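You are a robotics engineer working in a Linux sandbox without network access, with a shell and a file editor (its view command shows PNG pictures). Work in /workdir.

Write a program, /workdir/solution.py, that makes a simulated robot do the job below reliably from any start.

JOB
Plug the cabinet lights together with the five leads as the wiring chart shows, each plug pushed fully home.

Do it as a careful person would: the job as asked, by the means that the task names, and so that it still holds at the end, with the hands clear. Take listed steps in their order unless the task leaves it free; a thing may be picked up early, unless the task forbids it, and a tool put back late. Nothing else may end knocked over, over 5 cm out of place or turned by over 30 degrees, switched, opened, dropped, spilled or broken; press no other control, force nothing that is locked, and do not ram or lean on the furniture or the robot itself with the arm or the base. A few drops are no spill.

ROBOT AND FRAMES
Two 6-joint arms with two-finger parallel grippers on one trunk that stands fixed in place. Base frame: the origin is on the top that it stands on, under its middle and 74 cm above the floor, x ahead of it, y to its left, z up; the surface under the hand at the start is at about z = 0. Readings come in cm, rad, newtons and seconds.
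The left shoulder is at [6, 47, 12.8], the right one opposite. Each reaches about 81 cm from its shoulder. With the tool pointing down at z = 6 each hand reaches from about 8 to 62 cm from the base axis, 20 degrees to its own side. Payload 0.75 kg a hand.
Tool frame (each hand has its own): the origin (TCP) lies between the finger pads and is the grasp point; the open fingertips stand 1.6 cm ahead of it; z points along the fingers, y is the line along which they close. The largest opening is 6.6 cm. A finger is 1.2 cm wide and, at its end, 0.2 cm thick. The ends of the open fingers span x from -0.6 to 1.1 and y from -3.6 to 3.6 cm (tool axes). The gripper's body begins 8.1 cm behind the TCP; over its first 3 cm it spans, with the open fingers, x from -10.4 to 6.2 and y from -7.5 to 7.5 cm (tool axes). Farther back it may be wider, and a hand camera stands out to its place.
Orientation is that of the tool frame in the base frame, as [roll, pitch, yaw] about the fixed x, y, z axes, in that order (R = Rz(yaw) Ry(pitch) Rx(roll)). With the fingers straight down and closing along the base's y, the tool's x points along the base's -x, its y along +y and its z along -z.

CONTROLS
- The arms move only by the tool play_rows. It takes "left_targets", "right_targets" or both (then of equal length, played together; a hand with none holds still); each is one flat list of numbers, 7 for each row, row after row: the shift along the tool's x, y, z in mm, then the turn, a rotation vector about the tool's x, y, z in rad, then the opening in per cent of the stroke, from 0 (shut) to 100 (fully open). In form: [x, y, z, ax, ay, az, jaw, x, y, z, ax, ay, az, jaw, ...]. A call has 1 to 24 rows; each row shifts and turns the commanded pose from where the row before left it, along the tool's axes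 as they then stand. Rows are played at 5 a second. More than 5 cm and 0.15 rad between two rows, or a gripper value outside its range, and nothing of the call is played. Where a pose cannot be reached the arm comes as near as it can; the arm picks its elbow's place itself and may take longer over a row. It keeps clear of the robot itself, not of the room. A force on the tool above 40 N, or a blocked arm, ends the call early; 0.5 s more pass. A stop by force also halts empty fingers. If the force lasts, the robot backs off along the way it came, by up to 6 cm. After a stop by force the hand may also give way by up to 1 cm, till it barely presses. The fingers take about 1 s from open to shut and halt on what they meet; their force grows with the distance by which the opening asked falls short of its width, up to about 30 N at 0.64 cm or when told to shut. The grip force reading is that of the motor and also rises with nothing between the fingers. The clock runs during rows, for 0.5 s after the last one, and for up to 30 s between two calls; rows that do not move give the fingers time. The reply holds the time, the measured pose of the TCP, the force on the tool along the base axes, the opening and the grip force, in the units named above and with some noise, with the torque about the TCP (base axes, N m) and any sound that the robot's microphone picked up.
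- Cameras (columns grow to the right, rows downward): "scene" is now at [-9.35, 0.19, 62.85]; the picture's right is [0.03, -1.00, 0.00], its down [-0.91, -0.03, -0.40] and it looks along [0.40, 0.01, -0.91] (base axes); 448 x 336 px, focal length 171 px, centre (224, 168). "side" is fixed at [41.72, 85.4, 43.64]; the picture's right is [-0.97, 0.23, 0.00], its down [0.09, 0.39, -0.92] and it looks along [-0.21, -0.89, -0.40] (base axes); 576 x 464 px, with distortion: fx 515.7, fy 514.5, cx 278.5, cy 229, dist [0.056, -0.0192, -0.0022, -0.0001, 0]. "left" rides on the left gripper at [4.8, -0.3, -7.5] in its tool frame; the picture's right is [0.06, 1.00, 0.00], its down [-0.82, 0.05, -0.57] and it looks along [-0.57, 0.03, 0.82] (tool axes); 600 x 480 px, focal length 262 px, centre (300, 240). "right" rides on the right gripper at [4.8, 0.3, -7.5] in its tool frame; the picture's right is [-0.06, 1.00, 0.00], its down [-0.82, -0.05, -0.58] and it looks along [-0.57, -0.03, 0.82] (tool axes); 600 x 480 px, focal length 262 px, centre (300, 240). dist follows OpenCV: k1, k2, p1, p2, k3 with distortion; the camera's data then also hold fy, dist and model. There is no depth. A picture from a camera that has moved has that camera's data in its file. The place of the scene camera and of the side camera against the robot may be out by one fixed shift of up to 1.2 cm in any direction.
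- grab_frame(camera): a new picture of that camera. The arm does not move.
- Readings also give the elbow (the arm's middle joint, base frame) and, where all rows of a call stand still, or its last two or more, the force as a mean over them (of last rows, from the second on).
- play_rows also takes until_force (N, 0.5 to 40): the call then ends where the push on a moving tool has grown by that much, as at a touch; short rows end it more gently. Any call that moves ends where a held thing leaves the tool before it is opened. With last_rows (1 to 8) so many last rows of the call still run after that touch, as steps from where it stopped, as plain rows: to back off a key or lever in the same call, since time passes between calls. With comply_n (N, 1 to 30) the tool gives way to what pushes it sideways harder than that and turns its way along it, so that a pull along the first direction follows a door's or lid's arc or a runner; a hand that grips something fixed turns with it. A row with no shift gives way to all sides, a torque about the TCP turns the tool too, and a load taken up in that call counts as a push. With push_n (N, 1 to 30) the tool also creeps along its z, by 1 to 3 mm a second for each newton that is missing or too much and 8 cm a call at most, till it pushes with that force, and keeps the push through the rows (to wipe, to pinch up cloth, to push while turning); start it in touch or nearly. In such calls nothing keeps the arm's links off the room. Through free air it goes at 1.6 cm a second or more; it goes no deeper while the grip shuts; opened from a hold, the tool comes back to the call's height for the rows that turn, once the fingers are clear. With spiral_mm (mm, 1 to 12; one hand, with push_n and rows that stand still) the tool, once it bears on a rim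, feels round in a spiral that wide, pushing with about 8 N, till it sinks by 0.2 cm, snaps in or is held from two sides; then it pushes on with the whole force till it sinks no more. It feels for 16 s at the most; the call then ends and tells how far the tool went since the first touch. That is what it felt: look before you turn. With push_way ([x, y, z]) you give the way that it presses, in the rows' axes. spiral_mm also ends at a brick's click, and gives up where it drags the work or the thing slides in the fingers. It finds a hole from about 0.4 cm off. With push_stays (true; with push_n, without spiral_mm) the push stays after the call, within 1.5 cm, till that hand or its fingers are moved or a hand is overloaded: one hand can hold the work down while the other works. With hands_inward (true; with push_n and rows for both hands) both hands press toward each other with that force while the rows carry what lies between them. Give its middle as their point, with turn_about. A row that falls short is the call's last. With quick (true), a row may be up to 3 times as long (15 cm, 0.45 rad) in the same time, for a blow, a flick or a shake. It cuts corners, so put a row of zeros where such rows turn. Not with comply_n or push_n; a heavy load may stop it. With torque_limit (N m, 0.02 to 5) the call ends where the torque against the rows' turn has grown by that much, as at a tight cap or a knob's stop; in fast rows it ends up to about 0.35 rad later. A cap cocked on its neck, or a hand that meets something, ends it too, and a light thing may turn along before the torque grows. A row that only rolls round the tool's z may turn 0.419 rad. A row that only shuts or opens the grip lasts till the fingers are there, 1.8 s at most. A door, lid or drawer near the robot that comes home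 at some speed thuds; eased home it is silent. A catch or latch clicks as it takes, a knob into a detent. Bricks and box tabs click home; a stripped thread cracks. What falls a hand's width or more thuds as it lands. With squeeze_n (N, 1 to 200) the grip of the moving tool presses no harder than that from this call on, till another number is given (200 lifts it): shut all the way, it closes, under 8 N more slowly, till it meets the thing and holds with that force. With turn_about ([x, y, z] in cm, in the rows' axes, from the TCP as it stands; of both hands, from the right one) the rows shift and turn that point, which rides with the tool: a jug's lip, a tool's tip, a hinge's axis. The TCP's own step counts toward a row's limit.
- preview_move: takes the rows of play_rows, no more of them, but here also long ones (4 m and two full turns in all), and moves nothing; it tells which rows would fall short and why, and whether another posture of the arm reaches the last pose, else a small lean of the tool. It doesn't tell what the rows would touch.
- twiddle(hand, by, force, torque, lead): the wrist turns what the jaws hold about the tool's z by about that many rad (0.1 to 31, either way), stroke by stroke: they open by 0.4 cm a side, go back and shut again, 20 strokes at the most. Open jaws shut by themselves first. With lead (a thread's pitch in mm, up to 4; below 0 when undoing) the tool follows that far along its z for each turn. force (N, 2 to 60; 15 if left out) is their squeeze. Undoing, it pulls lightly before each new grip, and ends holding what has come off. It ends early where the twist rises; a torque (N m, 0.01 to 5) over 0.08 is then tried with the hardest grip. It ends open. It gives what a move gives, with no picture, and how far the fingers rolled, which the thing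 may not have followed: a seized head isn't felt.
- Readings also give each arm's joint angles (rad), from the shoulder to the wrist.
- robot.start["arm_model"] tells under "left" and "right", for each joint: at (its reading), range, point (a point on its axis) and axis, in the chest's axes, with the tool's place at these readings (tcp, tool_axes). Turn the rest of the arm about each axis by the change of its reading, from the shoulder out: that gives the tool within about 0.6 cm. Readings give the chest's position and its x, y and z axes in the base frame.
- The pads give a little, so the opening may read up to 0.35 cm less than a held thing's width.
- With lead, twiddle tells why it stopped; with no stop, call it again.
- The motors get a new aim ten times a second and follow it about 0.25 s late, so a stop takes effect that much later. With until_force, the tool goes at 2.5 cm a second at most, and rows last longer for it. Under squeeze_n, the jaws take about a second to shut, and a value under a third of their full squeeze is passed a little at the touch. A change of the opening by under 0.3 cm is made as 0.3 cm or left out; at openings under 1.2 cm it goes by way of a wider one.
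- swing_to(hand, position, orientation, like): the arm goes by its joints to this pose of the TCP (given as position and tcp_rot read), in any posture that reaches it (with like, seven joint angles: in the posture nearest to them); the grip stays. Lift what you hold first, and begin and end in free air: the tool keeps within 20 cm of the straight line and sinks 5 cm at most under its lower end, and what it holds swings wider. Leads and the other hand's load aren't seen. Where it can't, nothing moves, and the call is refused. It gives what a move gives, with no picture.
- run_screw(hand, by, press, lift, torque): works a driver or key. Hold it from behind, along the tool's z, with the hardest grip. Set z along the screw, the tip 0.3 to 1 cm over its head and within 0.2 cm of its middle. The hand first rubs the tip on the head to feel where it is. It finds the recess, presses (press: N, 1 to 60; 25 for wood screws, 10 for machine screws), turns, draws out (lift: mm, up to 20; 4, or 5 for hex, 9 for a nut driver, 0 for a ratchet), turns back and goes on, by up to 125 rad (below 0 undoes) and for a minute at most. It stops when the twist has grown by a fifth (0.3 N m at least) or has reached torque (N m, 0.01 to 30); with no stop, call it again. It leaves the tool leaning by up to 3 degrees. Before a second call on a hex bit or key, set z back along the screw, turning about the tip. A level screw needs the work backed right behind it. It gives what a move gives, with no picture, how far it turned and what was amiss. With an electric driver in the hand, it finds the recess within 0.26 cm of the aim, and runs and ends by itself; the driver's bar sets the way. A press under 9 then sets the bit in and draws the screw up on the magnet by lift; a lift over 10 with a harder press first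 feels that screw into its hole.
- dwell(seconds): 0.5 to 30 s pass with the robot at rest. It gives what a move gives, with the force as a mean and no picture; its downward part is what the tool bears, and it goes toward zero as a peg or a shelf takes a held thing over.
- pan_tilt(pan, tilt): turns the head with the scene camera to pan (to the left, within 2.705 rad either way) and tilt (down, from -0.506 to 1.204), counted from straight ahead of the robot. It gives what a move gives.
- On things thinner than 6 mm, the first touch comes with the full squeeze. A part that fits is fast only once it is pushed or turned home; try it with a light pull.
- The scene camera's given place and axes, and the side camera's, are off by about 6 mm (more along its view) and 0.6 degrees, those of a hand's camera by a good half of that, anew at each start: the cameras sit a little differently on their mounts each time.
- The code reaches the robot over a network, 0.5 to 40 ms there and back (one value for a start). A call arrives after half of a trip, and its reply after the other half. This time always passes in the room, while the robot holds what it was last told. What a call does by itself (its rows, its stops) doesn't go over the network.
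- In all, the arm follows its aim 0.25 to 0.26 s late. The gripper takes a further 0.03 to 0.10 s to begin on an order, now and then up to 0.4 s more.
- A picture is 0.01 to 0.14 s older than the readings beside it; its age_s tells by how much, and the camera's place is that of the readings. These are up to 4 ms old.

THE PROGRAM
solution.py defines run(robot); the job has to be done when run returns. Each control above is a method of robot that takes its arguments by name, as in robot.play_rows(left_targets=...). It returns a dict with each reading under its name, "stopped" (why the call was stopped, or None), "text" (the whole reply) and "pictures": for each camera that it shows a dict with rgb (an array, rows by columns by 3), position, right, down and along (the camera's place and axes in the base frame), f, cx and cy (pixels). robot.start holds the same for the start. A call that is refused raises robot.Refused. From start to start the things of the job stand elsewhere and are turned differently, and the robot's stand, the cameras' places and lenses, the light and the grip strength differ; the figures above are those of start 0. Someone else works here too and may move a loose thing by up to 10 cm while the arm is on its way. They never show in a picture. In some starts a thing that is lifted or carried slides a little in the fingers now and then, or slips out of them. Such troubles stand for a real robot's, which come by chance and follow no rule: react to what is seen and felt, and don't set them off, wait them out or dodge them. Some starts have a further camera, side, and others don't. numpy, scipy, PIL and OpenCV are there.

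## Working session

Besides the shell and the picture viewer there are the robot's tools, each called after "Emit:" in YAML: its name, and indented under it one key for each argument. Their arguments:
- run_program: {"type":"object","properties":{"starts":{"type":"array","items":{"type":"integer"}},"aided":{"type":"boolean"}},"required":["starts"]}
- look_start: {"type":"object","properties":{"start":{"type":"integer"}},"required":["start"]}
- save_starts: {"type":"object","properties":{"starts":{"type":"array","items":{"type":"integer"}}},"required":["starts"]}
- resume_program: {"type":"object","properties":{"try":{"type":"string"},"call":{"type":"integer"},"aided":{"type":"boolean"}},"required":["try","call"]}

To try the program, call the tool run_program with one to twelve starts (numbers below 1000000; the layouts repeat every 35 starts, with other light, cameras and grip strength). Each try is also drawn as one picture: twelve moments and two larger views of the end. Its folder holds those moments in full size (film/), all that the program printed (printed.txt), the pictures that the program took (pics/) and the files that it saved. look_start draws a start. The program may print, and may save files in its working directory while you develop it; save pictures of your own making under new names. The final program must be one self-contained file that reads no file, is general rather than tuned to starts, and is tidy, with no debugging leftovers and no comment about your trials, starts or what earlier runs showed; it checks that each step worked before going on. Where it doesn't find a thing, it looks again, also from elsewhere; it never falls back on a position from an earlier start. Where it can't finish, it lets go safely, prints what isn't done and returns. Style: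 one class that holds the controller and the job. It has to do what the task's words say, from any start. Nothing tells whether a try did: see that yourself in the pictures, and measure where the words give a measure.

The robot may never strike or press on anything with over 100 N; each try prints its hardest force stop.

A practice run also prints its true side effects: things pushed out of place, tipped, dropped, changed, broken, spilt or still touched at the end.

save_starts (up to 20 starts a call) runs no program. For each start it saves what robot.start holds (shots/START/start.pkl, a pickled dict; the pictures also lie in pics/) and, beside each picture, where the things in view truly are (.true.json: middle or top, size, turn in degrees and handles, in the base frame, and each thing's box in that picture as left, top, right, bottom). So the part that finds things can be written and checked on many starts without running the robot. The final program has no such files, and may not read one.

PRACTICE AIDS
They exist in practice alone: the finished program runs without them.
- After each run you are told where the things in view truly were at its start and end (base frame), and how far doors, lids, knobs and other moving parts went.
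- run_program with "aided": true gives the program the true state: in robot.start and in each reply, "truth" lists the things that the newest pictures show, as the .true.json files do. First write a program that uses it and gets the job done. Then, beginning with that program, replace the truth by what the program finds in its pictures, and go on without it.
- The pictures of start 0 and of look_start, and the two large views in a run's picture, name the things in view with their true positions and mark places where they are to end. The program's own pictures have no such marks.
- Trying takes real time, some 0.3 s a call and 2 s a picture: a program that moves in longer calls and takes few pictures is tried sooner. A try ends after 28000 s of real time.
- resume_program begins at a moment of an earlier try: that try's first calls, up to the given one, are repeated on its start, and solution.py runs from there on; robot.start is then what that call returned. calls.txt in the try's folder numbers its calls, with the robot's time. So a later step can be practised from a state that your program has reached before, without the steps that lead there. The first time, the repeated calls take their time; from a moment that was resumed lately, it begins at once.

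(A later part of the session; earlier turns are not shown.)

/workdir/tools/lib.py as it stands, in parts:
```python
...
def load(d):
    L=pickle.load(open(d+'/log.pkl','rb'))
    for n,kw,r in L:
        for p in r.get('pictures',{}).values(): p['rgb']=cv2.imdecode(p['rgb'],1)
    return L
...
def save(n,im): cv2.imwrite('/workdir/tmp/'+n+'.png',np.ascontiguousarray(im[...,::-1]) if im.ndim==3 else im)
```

View /workdir/tmp/a.png

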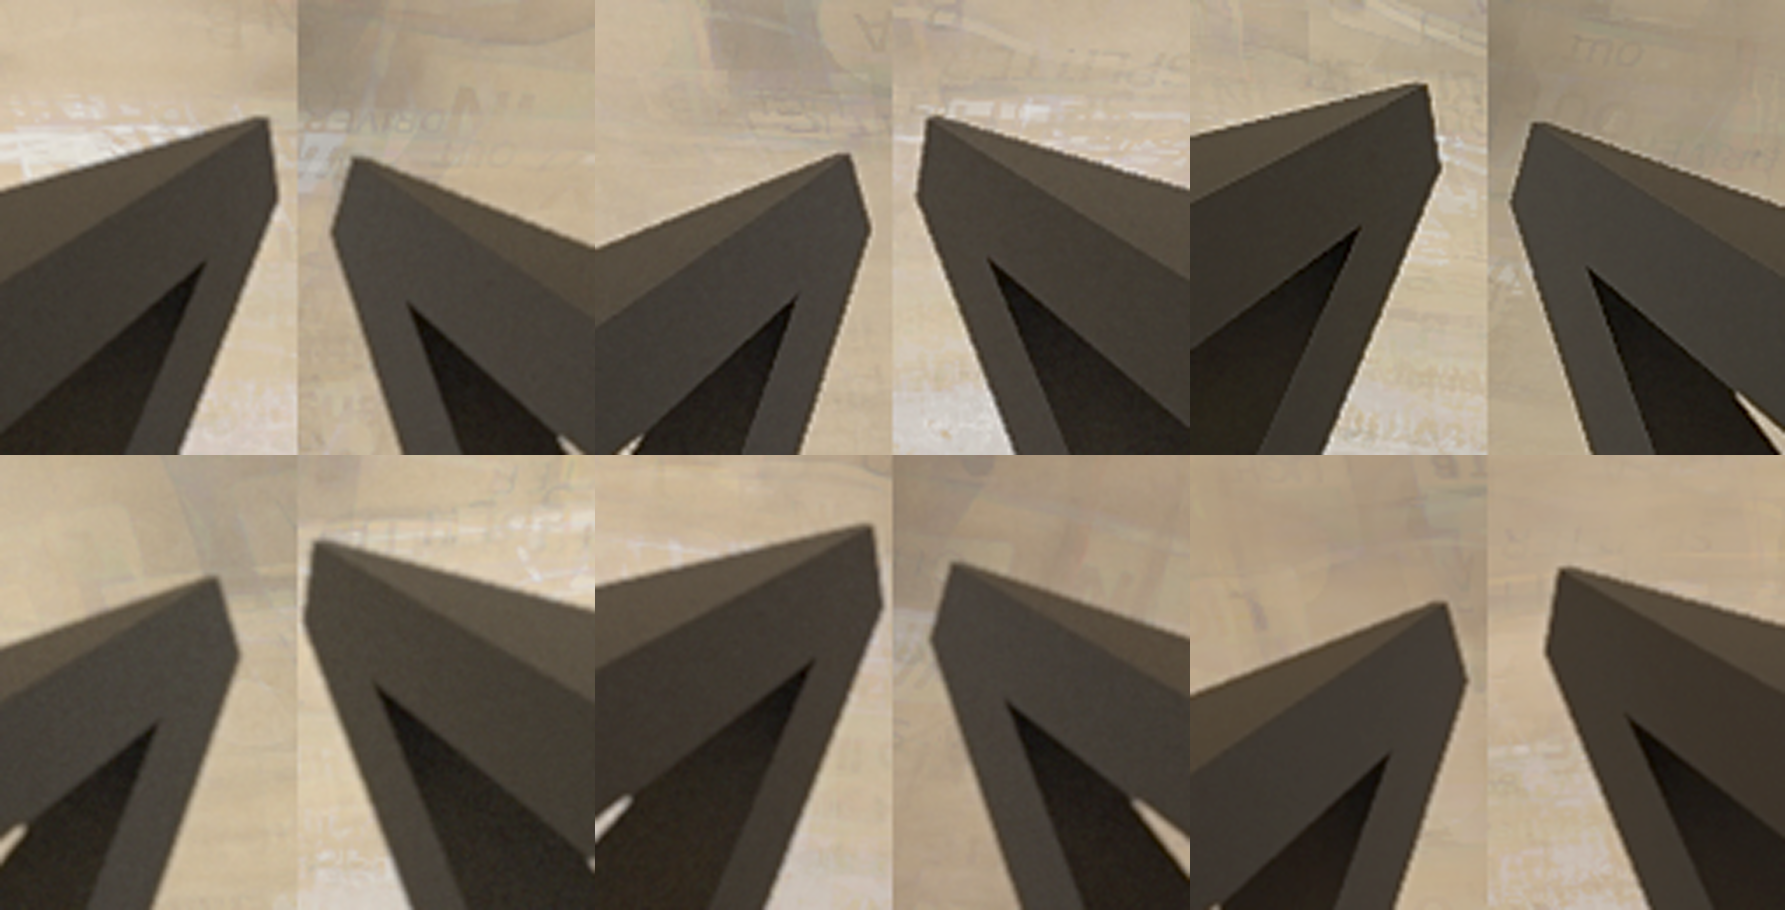

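```bash
cd /workdir; ls; ls src tools runs; cat src/10_head.py src/20_motion.py
```

```text
core.py
pics
runs
shots
solution.py
src
start0
tmp
tools
runs:
002_start1
004_start0
005_start0
006_start0
007_start0
008_start0
009_start0
009_start1
009_start2
010_start0
011_start1
011_start14
011_start18
011_start25
011_start5
011_start9

src:
10_head.py
20_motion.py

tools:
base0.py
base1.py
build.py
crop.py
devwrap.py
fit1.py
fit2.py
fit3.py
lib.py
mont.py
ortho.py
ortho2.py
quiet.txt
res7.py
scan.py
sfm.py
"""Plugs the cabinet lights together with the five leads, as the wiring chart shows."""
from itertools import combinations
from types import SimpleNamespace as Item

import cv2
import numpy as np
from scipy import ndimage, sparse
from scipy.optimize import least_squares
from scipy.sparse.linalg import spsolve
from scipy.spatial.transform import Rotation

HANDS = {"left": 1, "right": -1}
JOINTS = [0, 1, 3, 4, 5, 6]
STROKE = 6.6


class CabinetWiring:
    def __init__(self, robot):
        self.robot = robot
        self.state = robot.start
        self.arms = {hand: self.new_arm(hand) for hand in HANDS}
    # ------------------------------------------------------------------ geometry

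    @staticmethod
    def frame(position=(0, 0, 0), turn=None):
        pose = np.eye(4)
        pose[:3, 3] = position
        if turn is not None:
            turn = np.asarray(turn, float)
            pose[:3, :3] = Rotation.from_rotvec(turn).as_matrix() if turn.ndim == 1 else turn
        return pose

    @staticmethod
    def apply(pose, points):
        return np.asarray(points, float) @ pose[:3, :3].T + pose[:3, 3]

    @staticmethod
    def turn_between(a, b):
        return Rotation.from_matrix(b[:3, :3] @ a[:3, :3].T).as_rotvec()

    def tool_pose(self, position, yaw=0.0, pitch=0.0, roll=0.0):
        """The tool pointing down with its camera facing along yaw, then pitched and rolled."""
        turn = Rotation.from_euler("xyz", [roll, pitch, yaw]).as_matrix()
        return self.frame(position, turn @ np.diag([-1.0, 1.0, -1.0]))

    # ------------------------------------------------------------------ the arms

    def new_arm(self, hand):
        start = self.robot.start
        model = start["arm_model"][hand]
        chest = self.frame(start["chest position"], np.array(start["chest axes"]).T)
        axes = np.array(model["axis"])[JOINTS] @ chest[:3, :3].T
        tool = Rotation.from_matrix(np.array(model["tool_axes"]).T).as_matrix()
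        return Item(axes=axes / np.linalg.norm(axes, axis=1)[:, None],
                    points=self.apply(chest, np.array(model["point"])[JOINTS]),
                    at=np.array(model["at"])[JOINTS], limits=np.array(model["range"])[JOINTS],
                    tool=chest @ self.frame(model["tcp"], tool), errors=np.zeros(18),
                    mount=np.eye(4), aim=None, jaw=STROKE, free=None)

    def chain(self, hand, q):
        """The tool's pose and the joints' axes and places at the joint angles q."""
        arm = self.arms[hand]
        turns = Rotation.from_rotvec(arm.axes * (q - arm.at)[:, None]).as_matrix()
        pose, axes, points = np.eye(4), np.empty((6, 3)), np.empty((6, 3))
        for j, turn in enumerate(turns):
            axes[j] = pose[:3, :3] @ arm.axes[j]
            points[j] = pose[:3, :3] @ arm.points[j] + pose[:3, 3]
            pose[:3, 3] += pose[:3, :3] @ (arm.points[j] - turn @ arm.points[j])
            pose[:3, :3] = pose[:3, :3] @ turn
        return pose @ arm.tool, axes, points

    def solve(self, hand, goal, q):
        """The joint angles near q at which the readings would show the goal."""
        q = np.array(q, float)
        for _ in range(50):
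            pose, axes, points = self.chain(hand, q)
            error = np.r_[goal[:3, 3] - pose[:3, 3], 20 * self.turn_between(pose, goal)]
            if np.abs(error).max() < 1e-3:
                break
            jacobian = np.r_[np.cross(axes, pose[:3, 3] - points).T, 20 * axes.T]
            step = np.linalg.solve(jacobian.T @ jacobian + 0.05 * np.eye(6), jacobian.T @ error)
            q += step * min(1.0, 0.3 / np.abs(step).max())
        return q

    def read_pose(self, hand):
        turn = Rotation.from_euler("xyz", self.state[hand + "_tcp_rot"]).as_matrix()
        return self.frame(self.state[hand + "_position"], turn)

    def joints(self, hand):
        return self.solve(hand, self.read_pose(hand), np.array(self.state[hand + "_joint angles"])[JOINTS])

    def anchor(self, hand):
        """Makes the commanded pose known again by naming it outright. Only in free air."""
        pose = self.read_pose(hand)
        angles = Rotation.from_matrix(pose[:3, :3]).as_euler("xyz")
        self.arms[hand].aim = pose
        self.state = self.robot.swing_to(hand=hand, position=pose[:3, 3].tolist(), orientation=angles.tolist(),
                                         like=list(self.state[hand + "_joint angles"]))

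    def play(self, hand, aims, hold=0, **options):
        """Plays commanded poses, cut into rows that are allowed. Tells whether all were played."""
        arm = self.arms[hand]
        jaw = float(np.clip(100 * arm.jaw / STROKE, 0, 100))
        rows = []
        for aim in aims:
            step = np.linalg.inv(arm.aim) @ aim
            turn = Rotation.from_matrix(step[:3, :3]).as_rotvec()
            count = int(max(np.linalg.norm(step[:3, 3]) / 4.5, np.linalg.norm(turn) / 0.145)) + 1
            for k in range(count):
                shift = Rotation.from_rotvec(-turn * k / count).apply(step[:3, 3]) * 10 / count
                rows.append([*shift, *(turn / count), jaw])
            arm.aim = aim
        rows += [[0, 0, 0, 0, 0, 0, jaw]] * hold
        for first in range(0, len(rows), 24):
            targets = [float(value) for row in rows[first:first + 24] for value in row]
            self.state = self.robot.play_rows(**{hand + "_targets": targets}, **options)
            if self.state["stopped"]:
                arm.aim = self.read_pose(hand)
                return False
        return True

    def line(self, start, goal, step):
        turn = self.turn_between(start, goal)
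        shift = goal[:3, 3] - start[:3, 3]
        count = int(max(np.linalg.norm(shift) / step, np.linalg.norm(turn) / 0.12)) + 1
        return [self.frame(start[:3, 3] + shift * s, Rotation.from_rotvec(turn * s).as_matrix() @ start[:3, :3])
                for s in np.arange(1, count + 1) / count]
```

```bash
cd /workdir; cat tools/build.py tools/devwrap.py tools/lib.py tools/scan.py tools/sfm.py tools/fit1.py
```

```text
import sys,glob
parts=[open(f).read() for f in sorted(glob.glob('/workdir/src/[0-9]*.py'))]
s=parts[0]+''.join('\n'+p for p in parts[1:])
open('/workdir/core.py','w').write(s)
if len(sys.argv)>1 and sys.argv[1]=='final': open('/workdir/solution.py','w').write(s)
elif len(sys.argv)>1: open('/workdir/solution.py','w').write(s+'\n'+open('/workdir/tools/devwrap.py').read()+'\n'+open(sys.argv[1]).read())
import pickle, traceback, time
np.set_printoptions(precision=2, suppress=True, linewidth=200)
class Logged:
    """dev only: records every call and reply"""
    def __init__(s, robot):
        s._r=robot; s.start=robot.start; s.Refused=robot.Refused; s.log=[]; s.n=0; s.keep('start',{},robot.start)
    def keep(s,name,kw,rep):
        r=dict(rep); r['pictures']={c:dict(p,rgb=cv2.imencode('.png',p['rgb'])[1]) for c,p in rep.get('pictures',{}).items()}
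        s.log.append((name,kw,r))
    def note(s,tag,**kw): s.log.append(('note',dict(kw,tag=tag,call=s.n),{}))
    def __getattr__(s,name):
        f=getattr(s._r,name)
        def call(**kw):
            s.n+=1; rep=f(**kw); s.keep(name,kw,rep); return rep
        return call
    def save(s): pickle.dump(s.log,open('log.pkl','wb'))
def run(robot):
    r=Logged(robot)
    try: main(r)
    except Exception: print(traceback.format_exc()[-1500:])
    r.save(); print('cpu %.0f'%time.process_time())
import sys,pickle,glob,time,numpy as np,cv2
sys.path.insert(0,'/workdir'); sys.path.insert(0,'/workdir/tools')
from mont import montage
np.set_printoptions(precision=2, suppress=True, linewidth=200)
def load(d):
    L=pickle.load(open(d+'/log.pkl','rb'))
    for n,kw,r in L:
        for p in r.get('pictures',{}).values(): p['rgb']=cv2.imdecode(p['rgb'],1)
    return L
class Fake:
    Refused=RuntimeError
    def __init__(s,L): s.start=L[0][2]
def plugs(rep): return [t for t in rep.get('truth',[]) if 'plug' in t['name']]
def save(n,im): cv2.imwrite('/workdir/tmp/'+n+'.png',np.ascontiguousarray(im[...,::-1]) if im.ndim==3 else im)
def main(r):
    s=CabinetWiring(r); D=np.radians
    def go(h,p,yaw=0,pitch=0,roll=0,pic=True):
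        ok=s.play(h,s.line(s.arms[h].aim,s.tool_pose(p,D(yaw),D(pitch),D(roll)),3.5),hold=2)
        e=s.read_pose(h)[:3,3]-p
        if not ok or np.abs(e).max()>2 or 'short' in s.state['text']: print(h,p,e,s.state['stopped'],s.state['text'][-200:])
        if pic: r.grab_frame(camera=h)
    for h,sg in HANDS.items():
        s.anchor(h); go(h,[26,sg*40,26],pic=False)
    for h,g in HANDS.items():
        go(h,[30.5,g*31,20]); go(h,[21,g*31,20]); go(h,[16,g*29,20],0,15)
        go(h,[16,g*9,20],0,15); go(h,[21,g*9,20]); go(h,[30.5,g*9,20]); go(h,[36,g*10,17],0,10,-g*15)
        go(h,[30,g*-1,11],0,-30,-g*10); go(h,[30,g*12,11],0,-30); go(h,[30,g*24,11],0,-30)
        go(h,[28,g*18,9],g*70); go(h,[27,g*3,9],g*80); go(h,[27,g*3,9],0); go(h,[26,g*8,9],-g*70); go(h,[27,g*26,9],-g*80)
        s.arms[h].jaw=2.5; go(h,[24,g*30,14],-g*30); s.arms[h].jaw=1.1; go(h,[24,g*26,14],-g*10); s.arms[h].jaw=STROKE
        go(h,[26,g*40,26],pic=False)
    r.pan_tilt(pan=0.,tilt=1.1); r.grab_frame(camera='scene')
import pickle, numpy as np, cv2, sys
from scipy.spatial.transform import Rotation as Rot
from scipy.optimize import least_squares
from scipy.sparse import lil_matrix
np.set_printoptions(precision=2, suppress=True, linewidth=200)
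def load(run):
    log=pickle.load(open(run+'/log.pkl','rb')); V=[]; last=None
    for tag,rep in log:
        if 'left_position' in rep: last=rep
        for c,p in rep.get('pictures',{}).items():
            if c in('left','right'):
                V.append(dict(cam=c,rgb=p['rgb'],c=np.array(p['position'],float),R=np.array([p['right'],p['down'],p['along']]).T,f=p['f'],read=last,tag=tag))
                U,_,Vt=np.linalg.svd(V[-1]['R']); V[-1]['R']=U@Vt
    return V
if __name__=='__main__':
    V=load(sys.argv[1])
    sift=cv2.SIFT_create(contrastThreshold=0.012)
    for c in('left','right'):
        g=np.percentile([v['rgb'].max(2) for v in V if v['cam']==c],85,axis=0)
        m=cv2.erode((g>95).astype(np.uint8),np.ones((13,13)))
        for v in V:
            if v['cam']==c:
                gr=cv2.cvtColor(v['rgb'],cv2.COLOR_RGB2GRAY)
                k,d=sift.detectAndCompute(cv2.GaussianBlur(gr,(0,0),0.6),m); v['k']=np.array([q.pt for q in k])+0.25; v['d']=d
    bf=cv2.BFMatcher(); par={}
    def find(a):
        while par.setdefault(a,a)!=a: a=par[a]
        return a
    K=np.array([[261.5,0,300],[0,261.5,240],[0,0,1]])
    for i in range(len(V)):
        for j in range(i):
            a,b=V[i],V[j]
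            if np.linalg.norm(a['c']-b['c'])>25: continue
            m=[x for x,y in bf.knnMatch(a['d'],b['d'],k=2) if x.distance<0.7*y.distance]
            if len(m)<12: continue
            pa=a['k'][[x.queryIdx for x in m]]; pb=b['k'][[x.trainIdx for x in m]]
            def gp(v,p):
                d=(np.c_[(p-[300,240])/v['f'],np.ones(len(p))])@v['R'].T
                return v['c']+d*((1.5-v['c'][2])/d[:,2:]),d
            (ga,da),(gb,db)=gp(a,pa),gp(b,pb)
            n=np.cross(da,db); dist=np.abs(n@(a['c']-b['c']))/np.linalg.norm(n,axis=1)
            ok=(dist<2.5)&((np.linalg.norm(ga-gb,axis=1)<4)|(ga[:,0]>46))
            if ok.sum()<10: continue
            E,inl=cv2.findEssentialMat(pa[ok],pb[ok],K,cv2.RANSAC,0.999,0.8)
            for x,o in zip(np.array(m)[ok],inl.ravel()):
                if o: par[find((i,x.queryIdx))]=find((j,x.trainIdx))
    T={}
    for a in list(par): T.setdefault(find(a),[]).append(a)
    T=[t for t in T.values() if len(t)>=2 and len({a for a,_ in t})==len(t)]
    def tri(t):
        A=np.zeros((3,3));B=np.zeros(3)
        for i,k in t:
            v=V[i]; d=v['R']@np.r_[(v['k'][k]-[300,240])/v['f'],1]; d/=np.linalg.norm(d)
            M=np.eye(3)-np.outer(d,d); A+=M;B+=M@v['c']
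        return np.linalg.solve(A,B), np.linalg.eigvalsh(A)[0]
    P=[];T2=[]
    for t in T:
        p,e=tri(t)
        if e>0.01 and -4<p[2]<30 and all(((p-V[i]['c'])@V[i]['R'][:,2])>5 for i,_ in t): P.append(p);T2.append(t)
    P=np.array(P); n=len(V); print(n,len(P))
    ci=np.array([i for t in T2 for i,_ in t]); pi=np.array([j for j,t in enumerate(T2) for _ in t]); uv=np.array([V[i]['k'][k] for t in T2 for i,k in t])
    C0=np.array([v['c'] for v in V]); R0=np.array([v['R'] for v in V])
    import scipy.sparse as sp, scipy.sparse.linalg as sl
    C=C0.copy();R=R0.copy(); k1=0
    for it in range(40):
        d=P[pi]-C[ci]; q=np.einsum('nij,ni->nj',R[ci],d); r=q[:,:2]/q[:,2:]*261.5+[300,240]-uv
        e=np.linalg.norm(r,axis=1); s=max(0.5,20*0.7**it); w=1/np.sqrt(1+(e/s)**2)/0.4
        Jq=np.zeros((len(q),2,3)); Jq[:,0,0]=Jq[:,1,1]=1/q[:,2]; Jq[:,:,2]=-q[:,:2]/q[:,2:]**2; Jq*=261.5
        Jp=np.einsum('nab,ncb->nac',Jq,R[ci]); Jr=np.cross(Jp,d[:,None,:])
        rows=np.repeat(np.arange(2*len(q)),9); cols=np.concatenate([ci[:,None]*6+np.arange(6),6*n+pi[:,None]*3+np.arange(3)],1); cols=np.repeat(cols[:,None],2,1).ravel()
        J=sp.csr_matrix(((np.concatenate([-Jp,Jr,Jp],2)*w[:,None,None]).ravel(),(rows,cols)),shape=(2*len(q),6*n+3*len(P)))
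        pr=np.c_[C-C0,Rot.from_matrix(R@R0.transpose(0,2,1)).as_rotvec()].ravel(); pw=np.r_[np.tile([1/0.7**2]*3+[1/0.07**2]*3,n),np.zeros(3*len(P))]
        H=(J.T@J+sp.diags(pw+1e-3)).tocsc(); g=J.T@(r*w[:,None]).ravel()+pw*np.r_[pr,np.zeros(3*len(P))]
        dx=-sl.spsolve(H,g); dc=dx[:6*n].reshape(-1,6); C+=dc[:,:3]; R=Rot.from_rotvec(dc[:,3:]).as_matrix()@R; P+=dx[6*n:].reshape(-1,3)
    print('med',np.median(e),(e<1).mean())
    good=np.array([e[pi==j].max()<1 for j in range(len(P))])
    G=P[good]; sel=(np.abs(G[:,2])<2)&(G[:,0]<33)
    for thr in(2,1,.5,.2,.1):
        co=np.linalg.lstsq(np.c_[G[sel,:2],np.ones(sel.sum())],G[sel,2],rcond=None)[0]; res=G[:,2]-np.c_[G[:,:2],np.ones(len(G))]@co; sel=np.abs(res)<thr
    print('plane',co*100,sel.sum(),res[sel].std())
    nn=np.array([-co[0],-co[1],1]);nn/=np.linalg.norm(nn); Q=Rot.from_rotvec(np.cross(nn,[0,0,1])).as_matrix(); o=np.array([30,0,30*co[0]+co[2]])
    C=(C-o)@Q.T+[30,0,0]; P=(P-o)@Q.T+[30,0,0]; R=Q@R
    for i,v in enumerate(V): v['ct']=C[i]; v['Rt']=R[i]; v['n']=int(((ci==i)&(e<1)).sum()); del v['d']
    pickle.dump((V,P[good]),open(sys.argv[1]+'/sfm.pkl','wb'))
    for i,v in enumerate(V):
        h=v['cam']; p=np.array(v['read'][h+'_position']); D=v['Rt']@v['R'].T
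        print(i,h,v['n'],p,'dc',v['ct']-v['c'],'dtcp',v['ct']+D@(p-v['c'])-p,'drot',np.degrees(Rot.from_matrix(D).as_rotvec()),'q',np.array(v['read'][h+'_joint angles'])[[0,1,3,4,5,6]])
import pickle, numpy as np, sys
from scipy.spatial.transform import Rotation as Rot
from scipy.optimize import least_squares
np.set_printoptions(precision=2, suppress=True, linewidth=200)
V,P=pickle.load(open('runs/005_start0/sfm.pkl','rb'))
S=pickle.load(open('shots/0/start.pkl','rb'))
def fk(h,q):
    m=S['arm_model'][h]; R=np.eye(3); t=np.zeros(3); ax=[];pt=[]
    for j in range(7):
        if j==2: continue
        a=np.array(m['axis'][j]);a/=np.linalg.norm(a); p=np.array(m['point'][j])
        ax.append(R@a); pt.append(R@p+t+[0,0,12.8])
        Rj=Rot.from_rotvec(a*(q[j]-m['at'][j])).as_matrix()
        t=R@(p-Rj@p)+t; R=R@Rj
    return R@m['tcp']+t+[0,0,12.8], R@np.array(m['tool_axes']).T, np.array(ax), np.array(pt)
U=[v for v in V if v['n']>45]
for v in U:
    h=v['cam']; p,R,v['ax'],v['pt']=fk(h,v['read'][h+'_joint angles'])
    v['p']=np.array(v['read'][h+'_position']); v['Rr']=Rot.from_euler('xyz',v['read'][h+'_tcp_rot']).as_matrix()
    v['fkerr']=np.r_[p-v['p'],np.degrees(Rot.from_matrix(R@v['Rr'].T).as_rotvec())]
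print(np.abs([v['fkerr'] for v in U]).max(0))
print(U[0]['Rr'].T@(U[0]['c']-U[0]['p']),U[-1]['Rr'].T@(U[-1]['c']-U[-1]['p']))
np.set_printoptions(precision=4);print(U[0]['Rr'].T@U[0]['R'],U[-1]['Rr'].T@U[-1]['R']);np.set_printoptions(precision=2)
def res(x,full=False):
    out=[]
    for v in U:
        o=0 if v['cam']=='right' else 15
        dq=np.radians(x[o:o+6]).copy(); 
        for k,j in enumerate((1,2,4)): dq[j]+=np.radians(x[o+12+k])*np.cross(v['pt'][4]+(v['p']-v['pt'][4])*.4-v['pt'][j],[0,0,-1])@v['ax'][j]/40
        w=v['ax'].T@dq+v['Rr']@np.radians(x[o+9:o+12]); d=np.cross(v['ax'],v['c']-v['pt']).T@dq+v['Rr']@x[o+6:o+9]
        G=Rot.from_rotvec([0,0,np.radians(x[32])]).as_matrix()
        ct=G@(v['ct']-[30,0,0])*(1+x[33]/100)+[30+x[30],x[31],0]
        out.append(np.r_[ct-v['c']-d,np.degrees(Rot.from_matrix(G@v['Rt']@v['R'].T).as_rotvec()-w)])
    out=np.array(out)
    if full: return out
    return np.r_[(out/[.05,.05,.05,.15,.15,.15]).ravel(),x/np.r_[np.tile([3]*6+[.3]*3+[.4]*3+[2]*3,2),3,3,3,5]]
s=least_squares(res,np.zeros(34),loss='soft_l1')
print(s.x[:15],s.x[15:30],s.x[30:]); r=res(s.x,True); print(np.median(np.abs(r),0))
for v,a in zip(U,r): print(v['cam'][0],v['p'],a)
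x=s.x; G=Rot.from_rotvec([0,0,np.radians(x[32])]).as_matrix()
f=lambda p:(p-[30,0,0])@G.T*(1+x[33]/100)+[30+x[30],x[31],0]
for v in V: v['ct']=f(v['ct']); v['Rt']=G@v['Rt']
P=f(P); pickle.dump((V,P),open('tmp/sfm0.pkl','wb'))
```

View /workdir/start0/pics/000_scene.png

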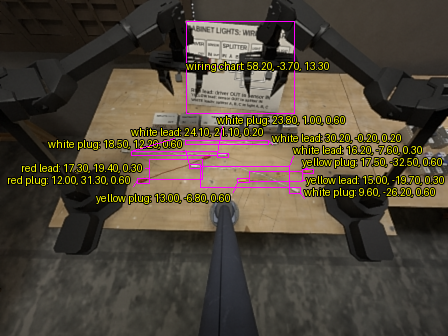

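```bash
cd /workdir; cat > tmp/a.py <<'E'
from lib import *
L=load('runs/011_start14')
ims=[p['rgb'] for n,kw,r in L if n=='grab_frame' for c,p in r['pictures'].items() if c=='right']
print(len(ims))
rows=[np.hstack([cv2.resize(i,(400,320),interpolation=cv2.INTER_AREA) for i in ims[k:k+4]]) for k in range(0,16,4)]
save('a',np.vstack(rows))
print(L[0][2].keys())
print(L[0][2]['truth'][:4])
E
PYTHONPATH=tools python3 tmp/a.py; cat tools/mont.py
```

```text
import cv2, numpy as np, sys
def montage(imgs, cols, scale=1.0, labels=None):
    out=[]
    h=max(i.shape[0] for i in imgs); w=max(i.shape[1] for i in imgs)
    for k,i in enumerate(imgs):
        c=np.zeros((h,w,3),np.uint8); c[:i.shape[0],:i.shape[1]]=i
        if scale!=1: c=cv2.resize(c,None,fx=scale,fy=scale,interpolation=cv2.INTER_CUBIC if scale>1 else cv2.INTER_AREA)
        if labels: cv2.putText(c,str(labels[k]),(3,14),cv2.FONT_HERSHEY_SIMPLEX,0.5,(0,255,255),1)
        out.append(c)
    while len(out)%cols: out.append(np.zeros_like(out[0]))
    return np.vstack([np.hstack(out[r:r+cols]) for r in range(0,len(out),cols)])
if __name__=='__main__':
    o=sys.argv[1]; cols=int(sys.argv[2]); sc=float(sys.argv[3]); fs=sys.argv[4:]
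    cv2.imwrite(o,montage([cv2.imread(f) for f in fs],cols,sc,[f.split('/')[-1][:-4] for f in fs]))Traceback (most recent call last):
  File "/workdir/tmp/a.py", line 1, in <module>
    from lib import *
  File "/workdir/tools/lib.py", line 1, in <module>
    import sys,pickle,glob,time,numpy as np,cv2
ModuleNotFoundError: No module named 'cv2'
```

View /workdir/tmp/a.png

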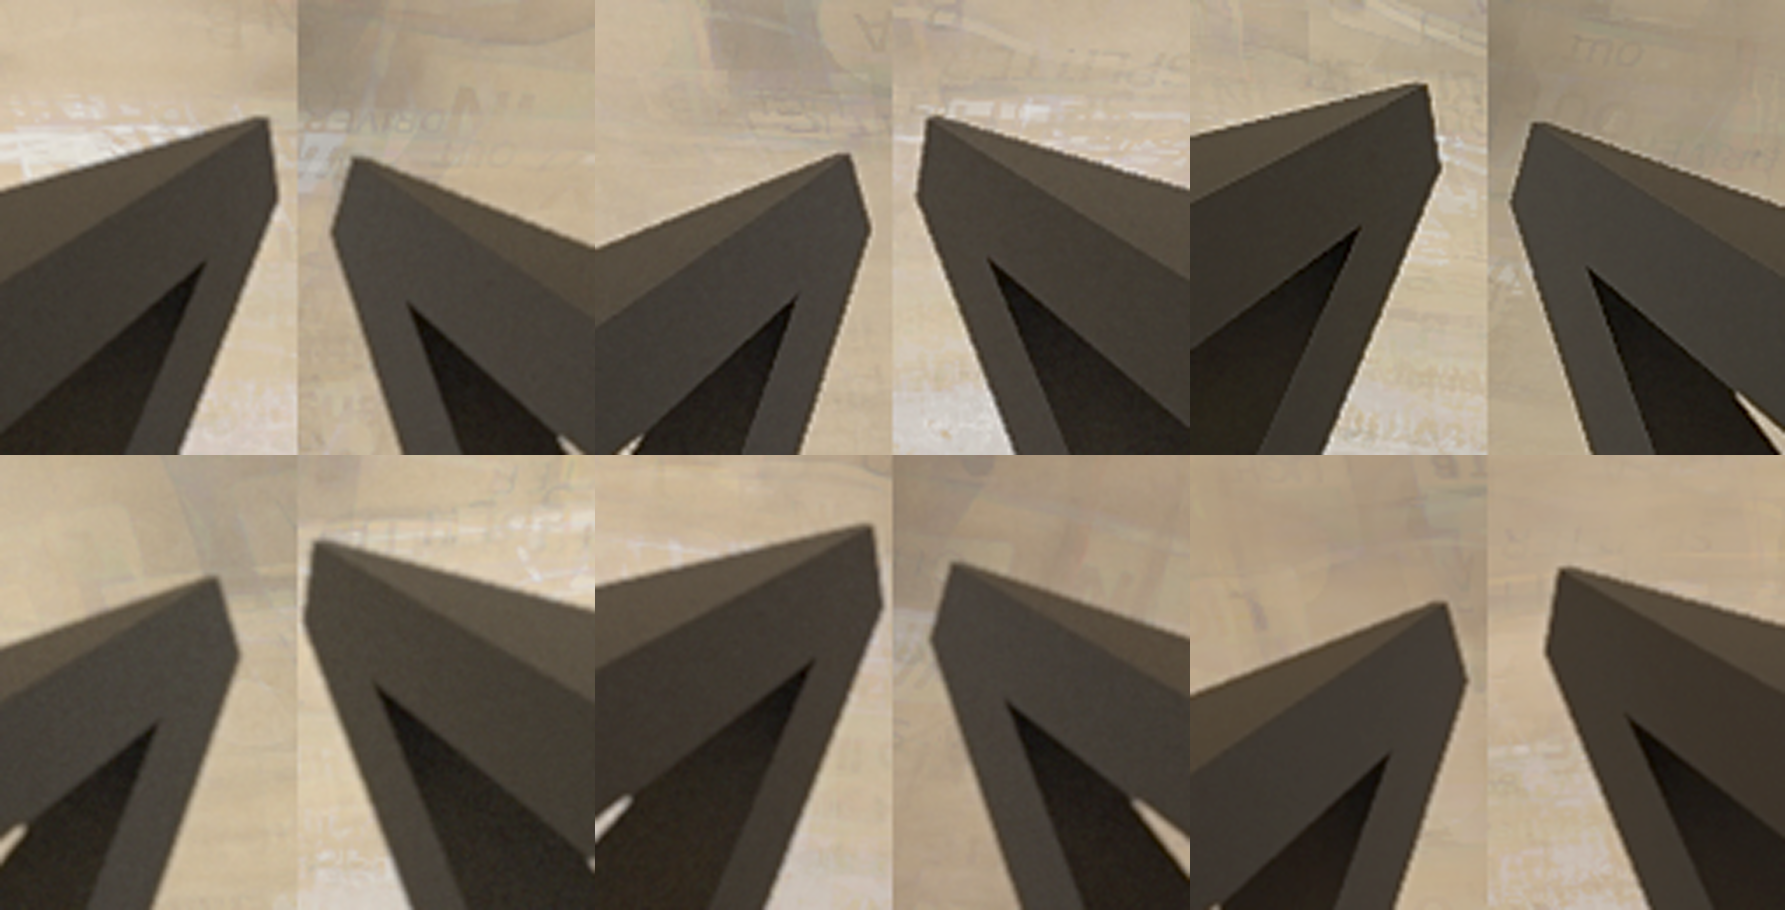

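```bash
cd /workdir; echo $PYTHONPATH; cat > py <<'E'
#!/bin/bash
PYTHONPATH=$PYTHONPATH:/workdir/tools:/workdir exec python3 "$@"
E
chmod +x py; ./py tmp/a.py
```

```text
17
dict_keys(['stopped', 'text', 'time', 'left_position', 'left_tcp_rot', 'left_contact_force', 'left_wrist_torque', 'left_width', 'left_grasp_force', 'left_joint angles', 'left_elbow', 'right_position', 'right_tcp_rot', 'right_contact_force', 'right_wrist_torque', 'right_width', 'right_grasp_force', 'right_joint angles', 'right_elbow', 'chest position', 'chest axes', 'head pan, tilt', 'truth', 'pictures', 'arm_model'])
[{'name': 'red lead', 'centre': [17.3, 10.8, 0.9], 'corners': [[18.6, 21.6, 0.6], [18.6, 21.6, 0.6], [18.0, 0.0, 1.8], [18.0, 0.0, 1.8]], 'top_z': 1.8}, {'name': 'red plug', 'centre': [18.9, 23.7, 0.6], 'size': [1.2, 1.2, 4.6], 'yaw': -72.0, 'tilt': 90, 'foot_top_z': [0.0, 1.2]}, {'name': 'red plug', 'centre': [18.6, -2.0, 1.8], 'size': [1.2, 1.2, 4.6], 'yaw': -101.0, 'tilt': 90, 'foot_top_z': [1.2, 2.4]}, {'name': 'yellow lead', 'centre': [18.3, -16.3, 0.3], 'corners': [[19.0, -5.3, 0.6], [19.0, -5.3, 0.6], [17.8, -27.2, 0.6], [17.8, -27.2, 0.6]], 'top_z': 0.6}]
```

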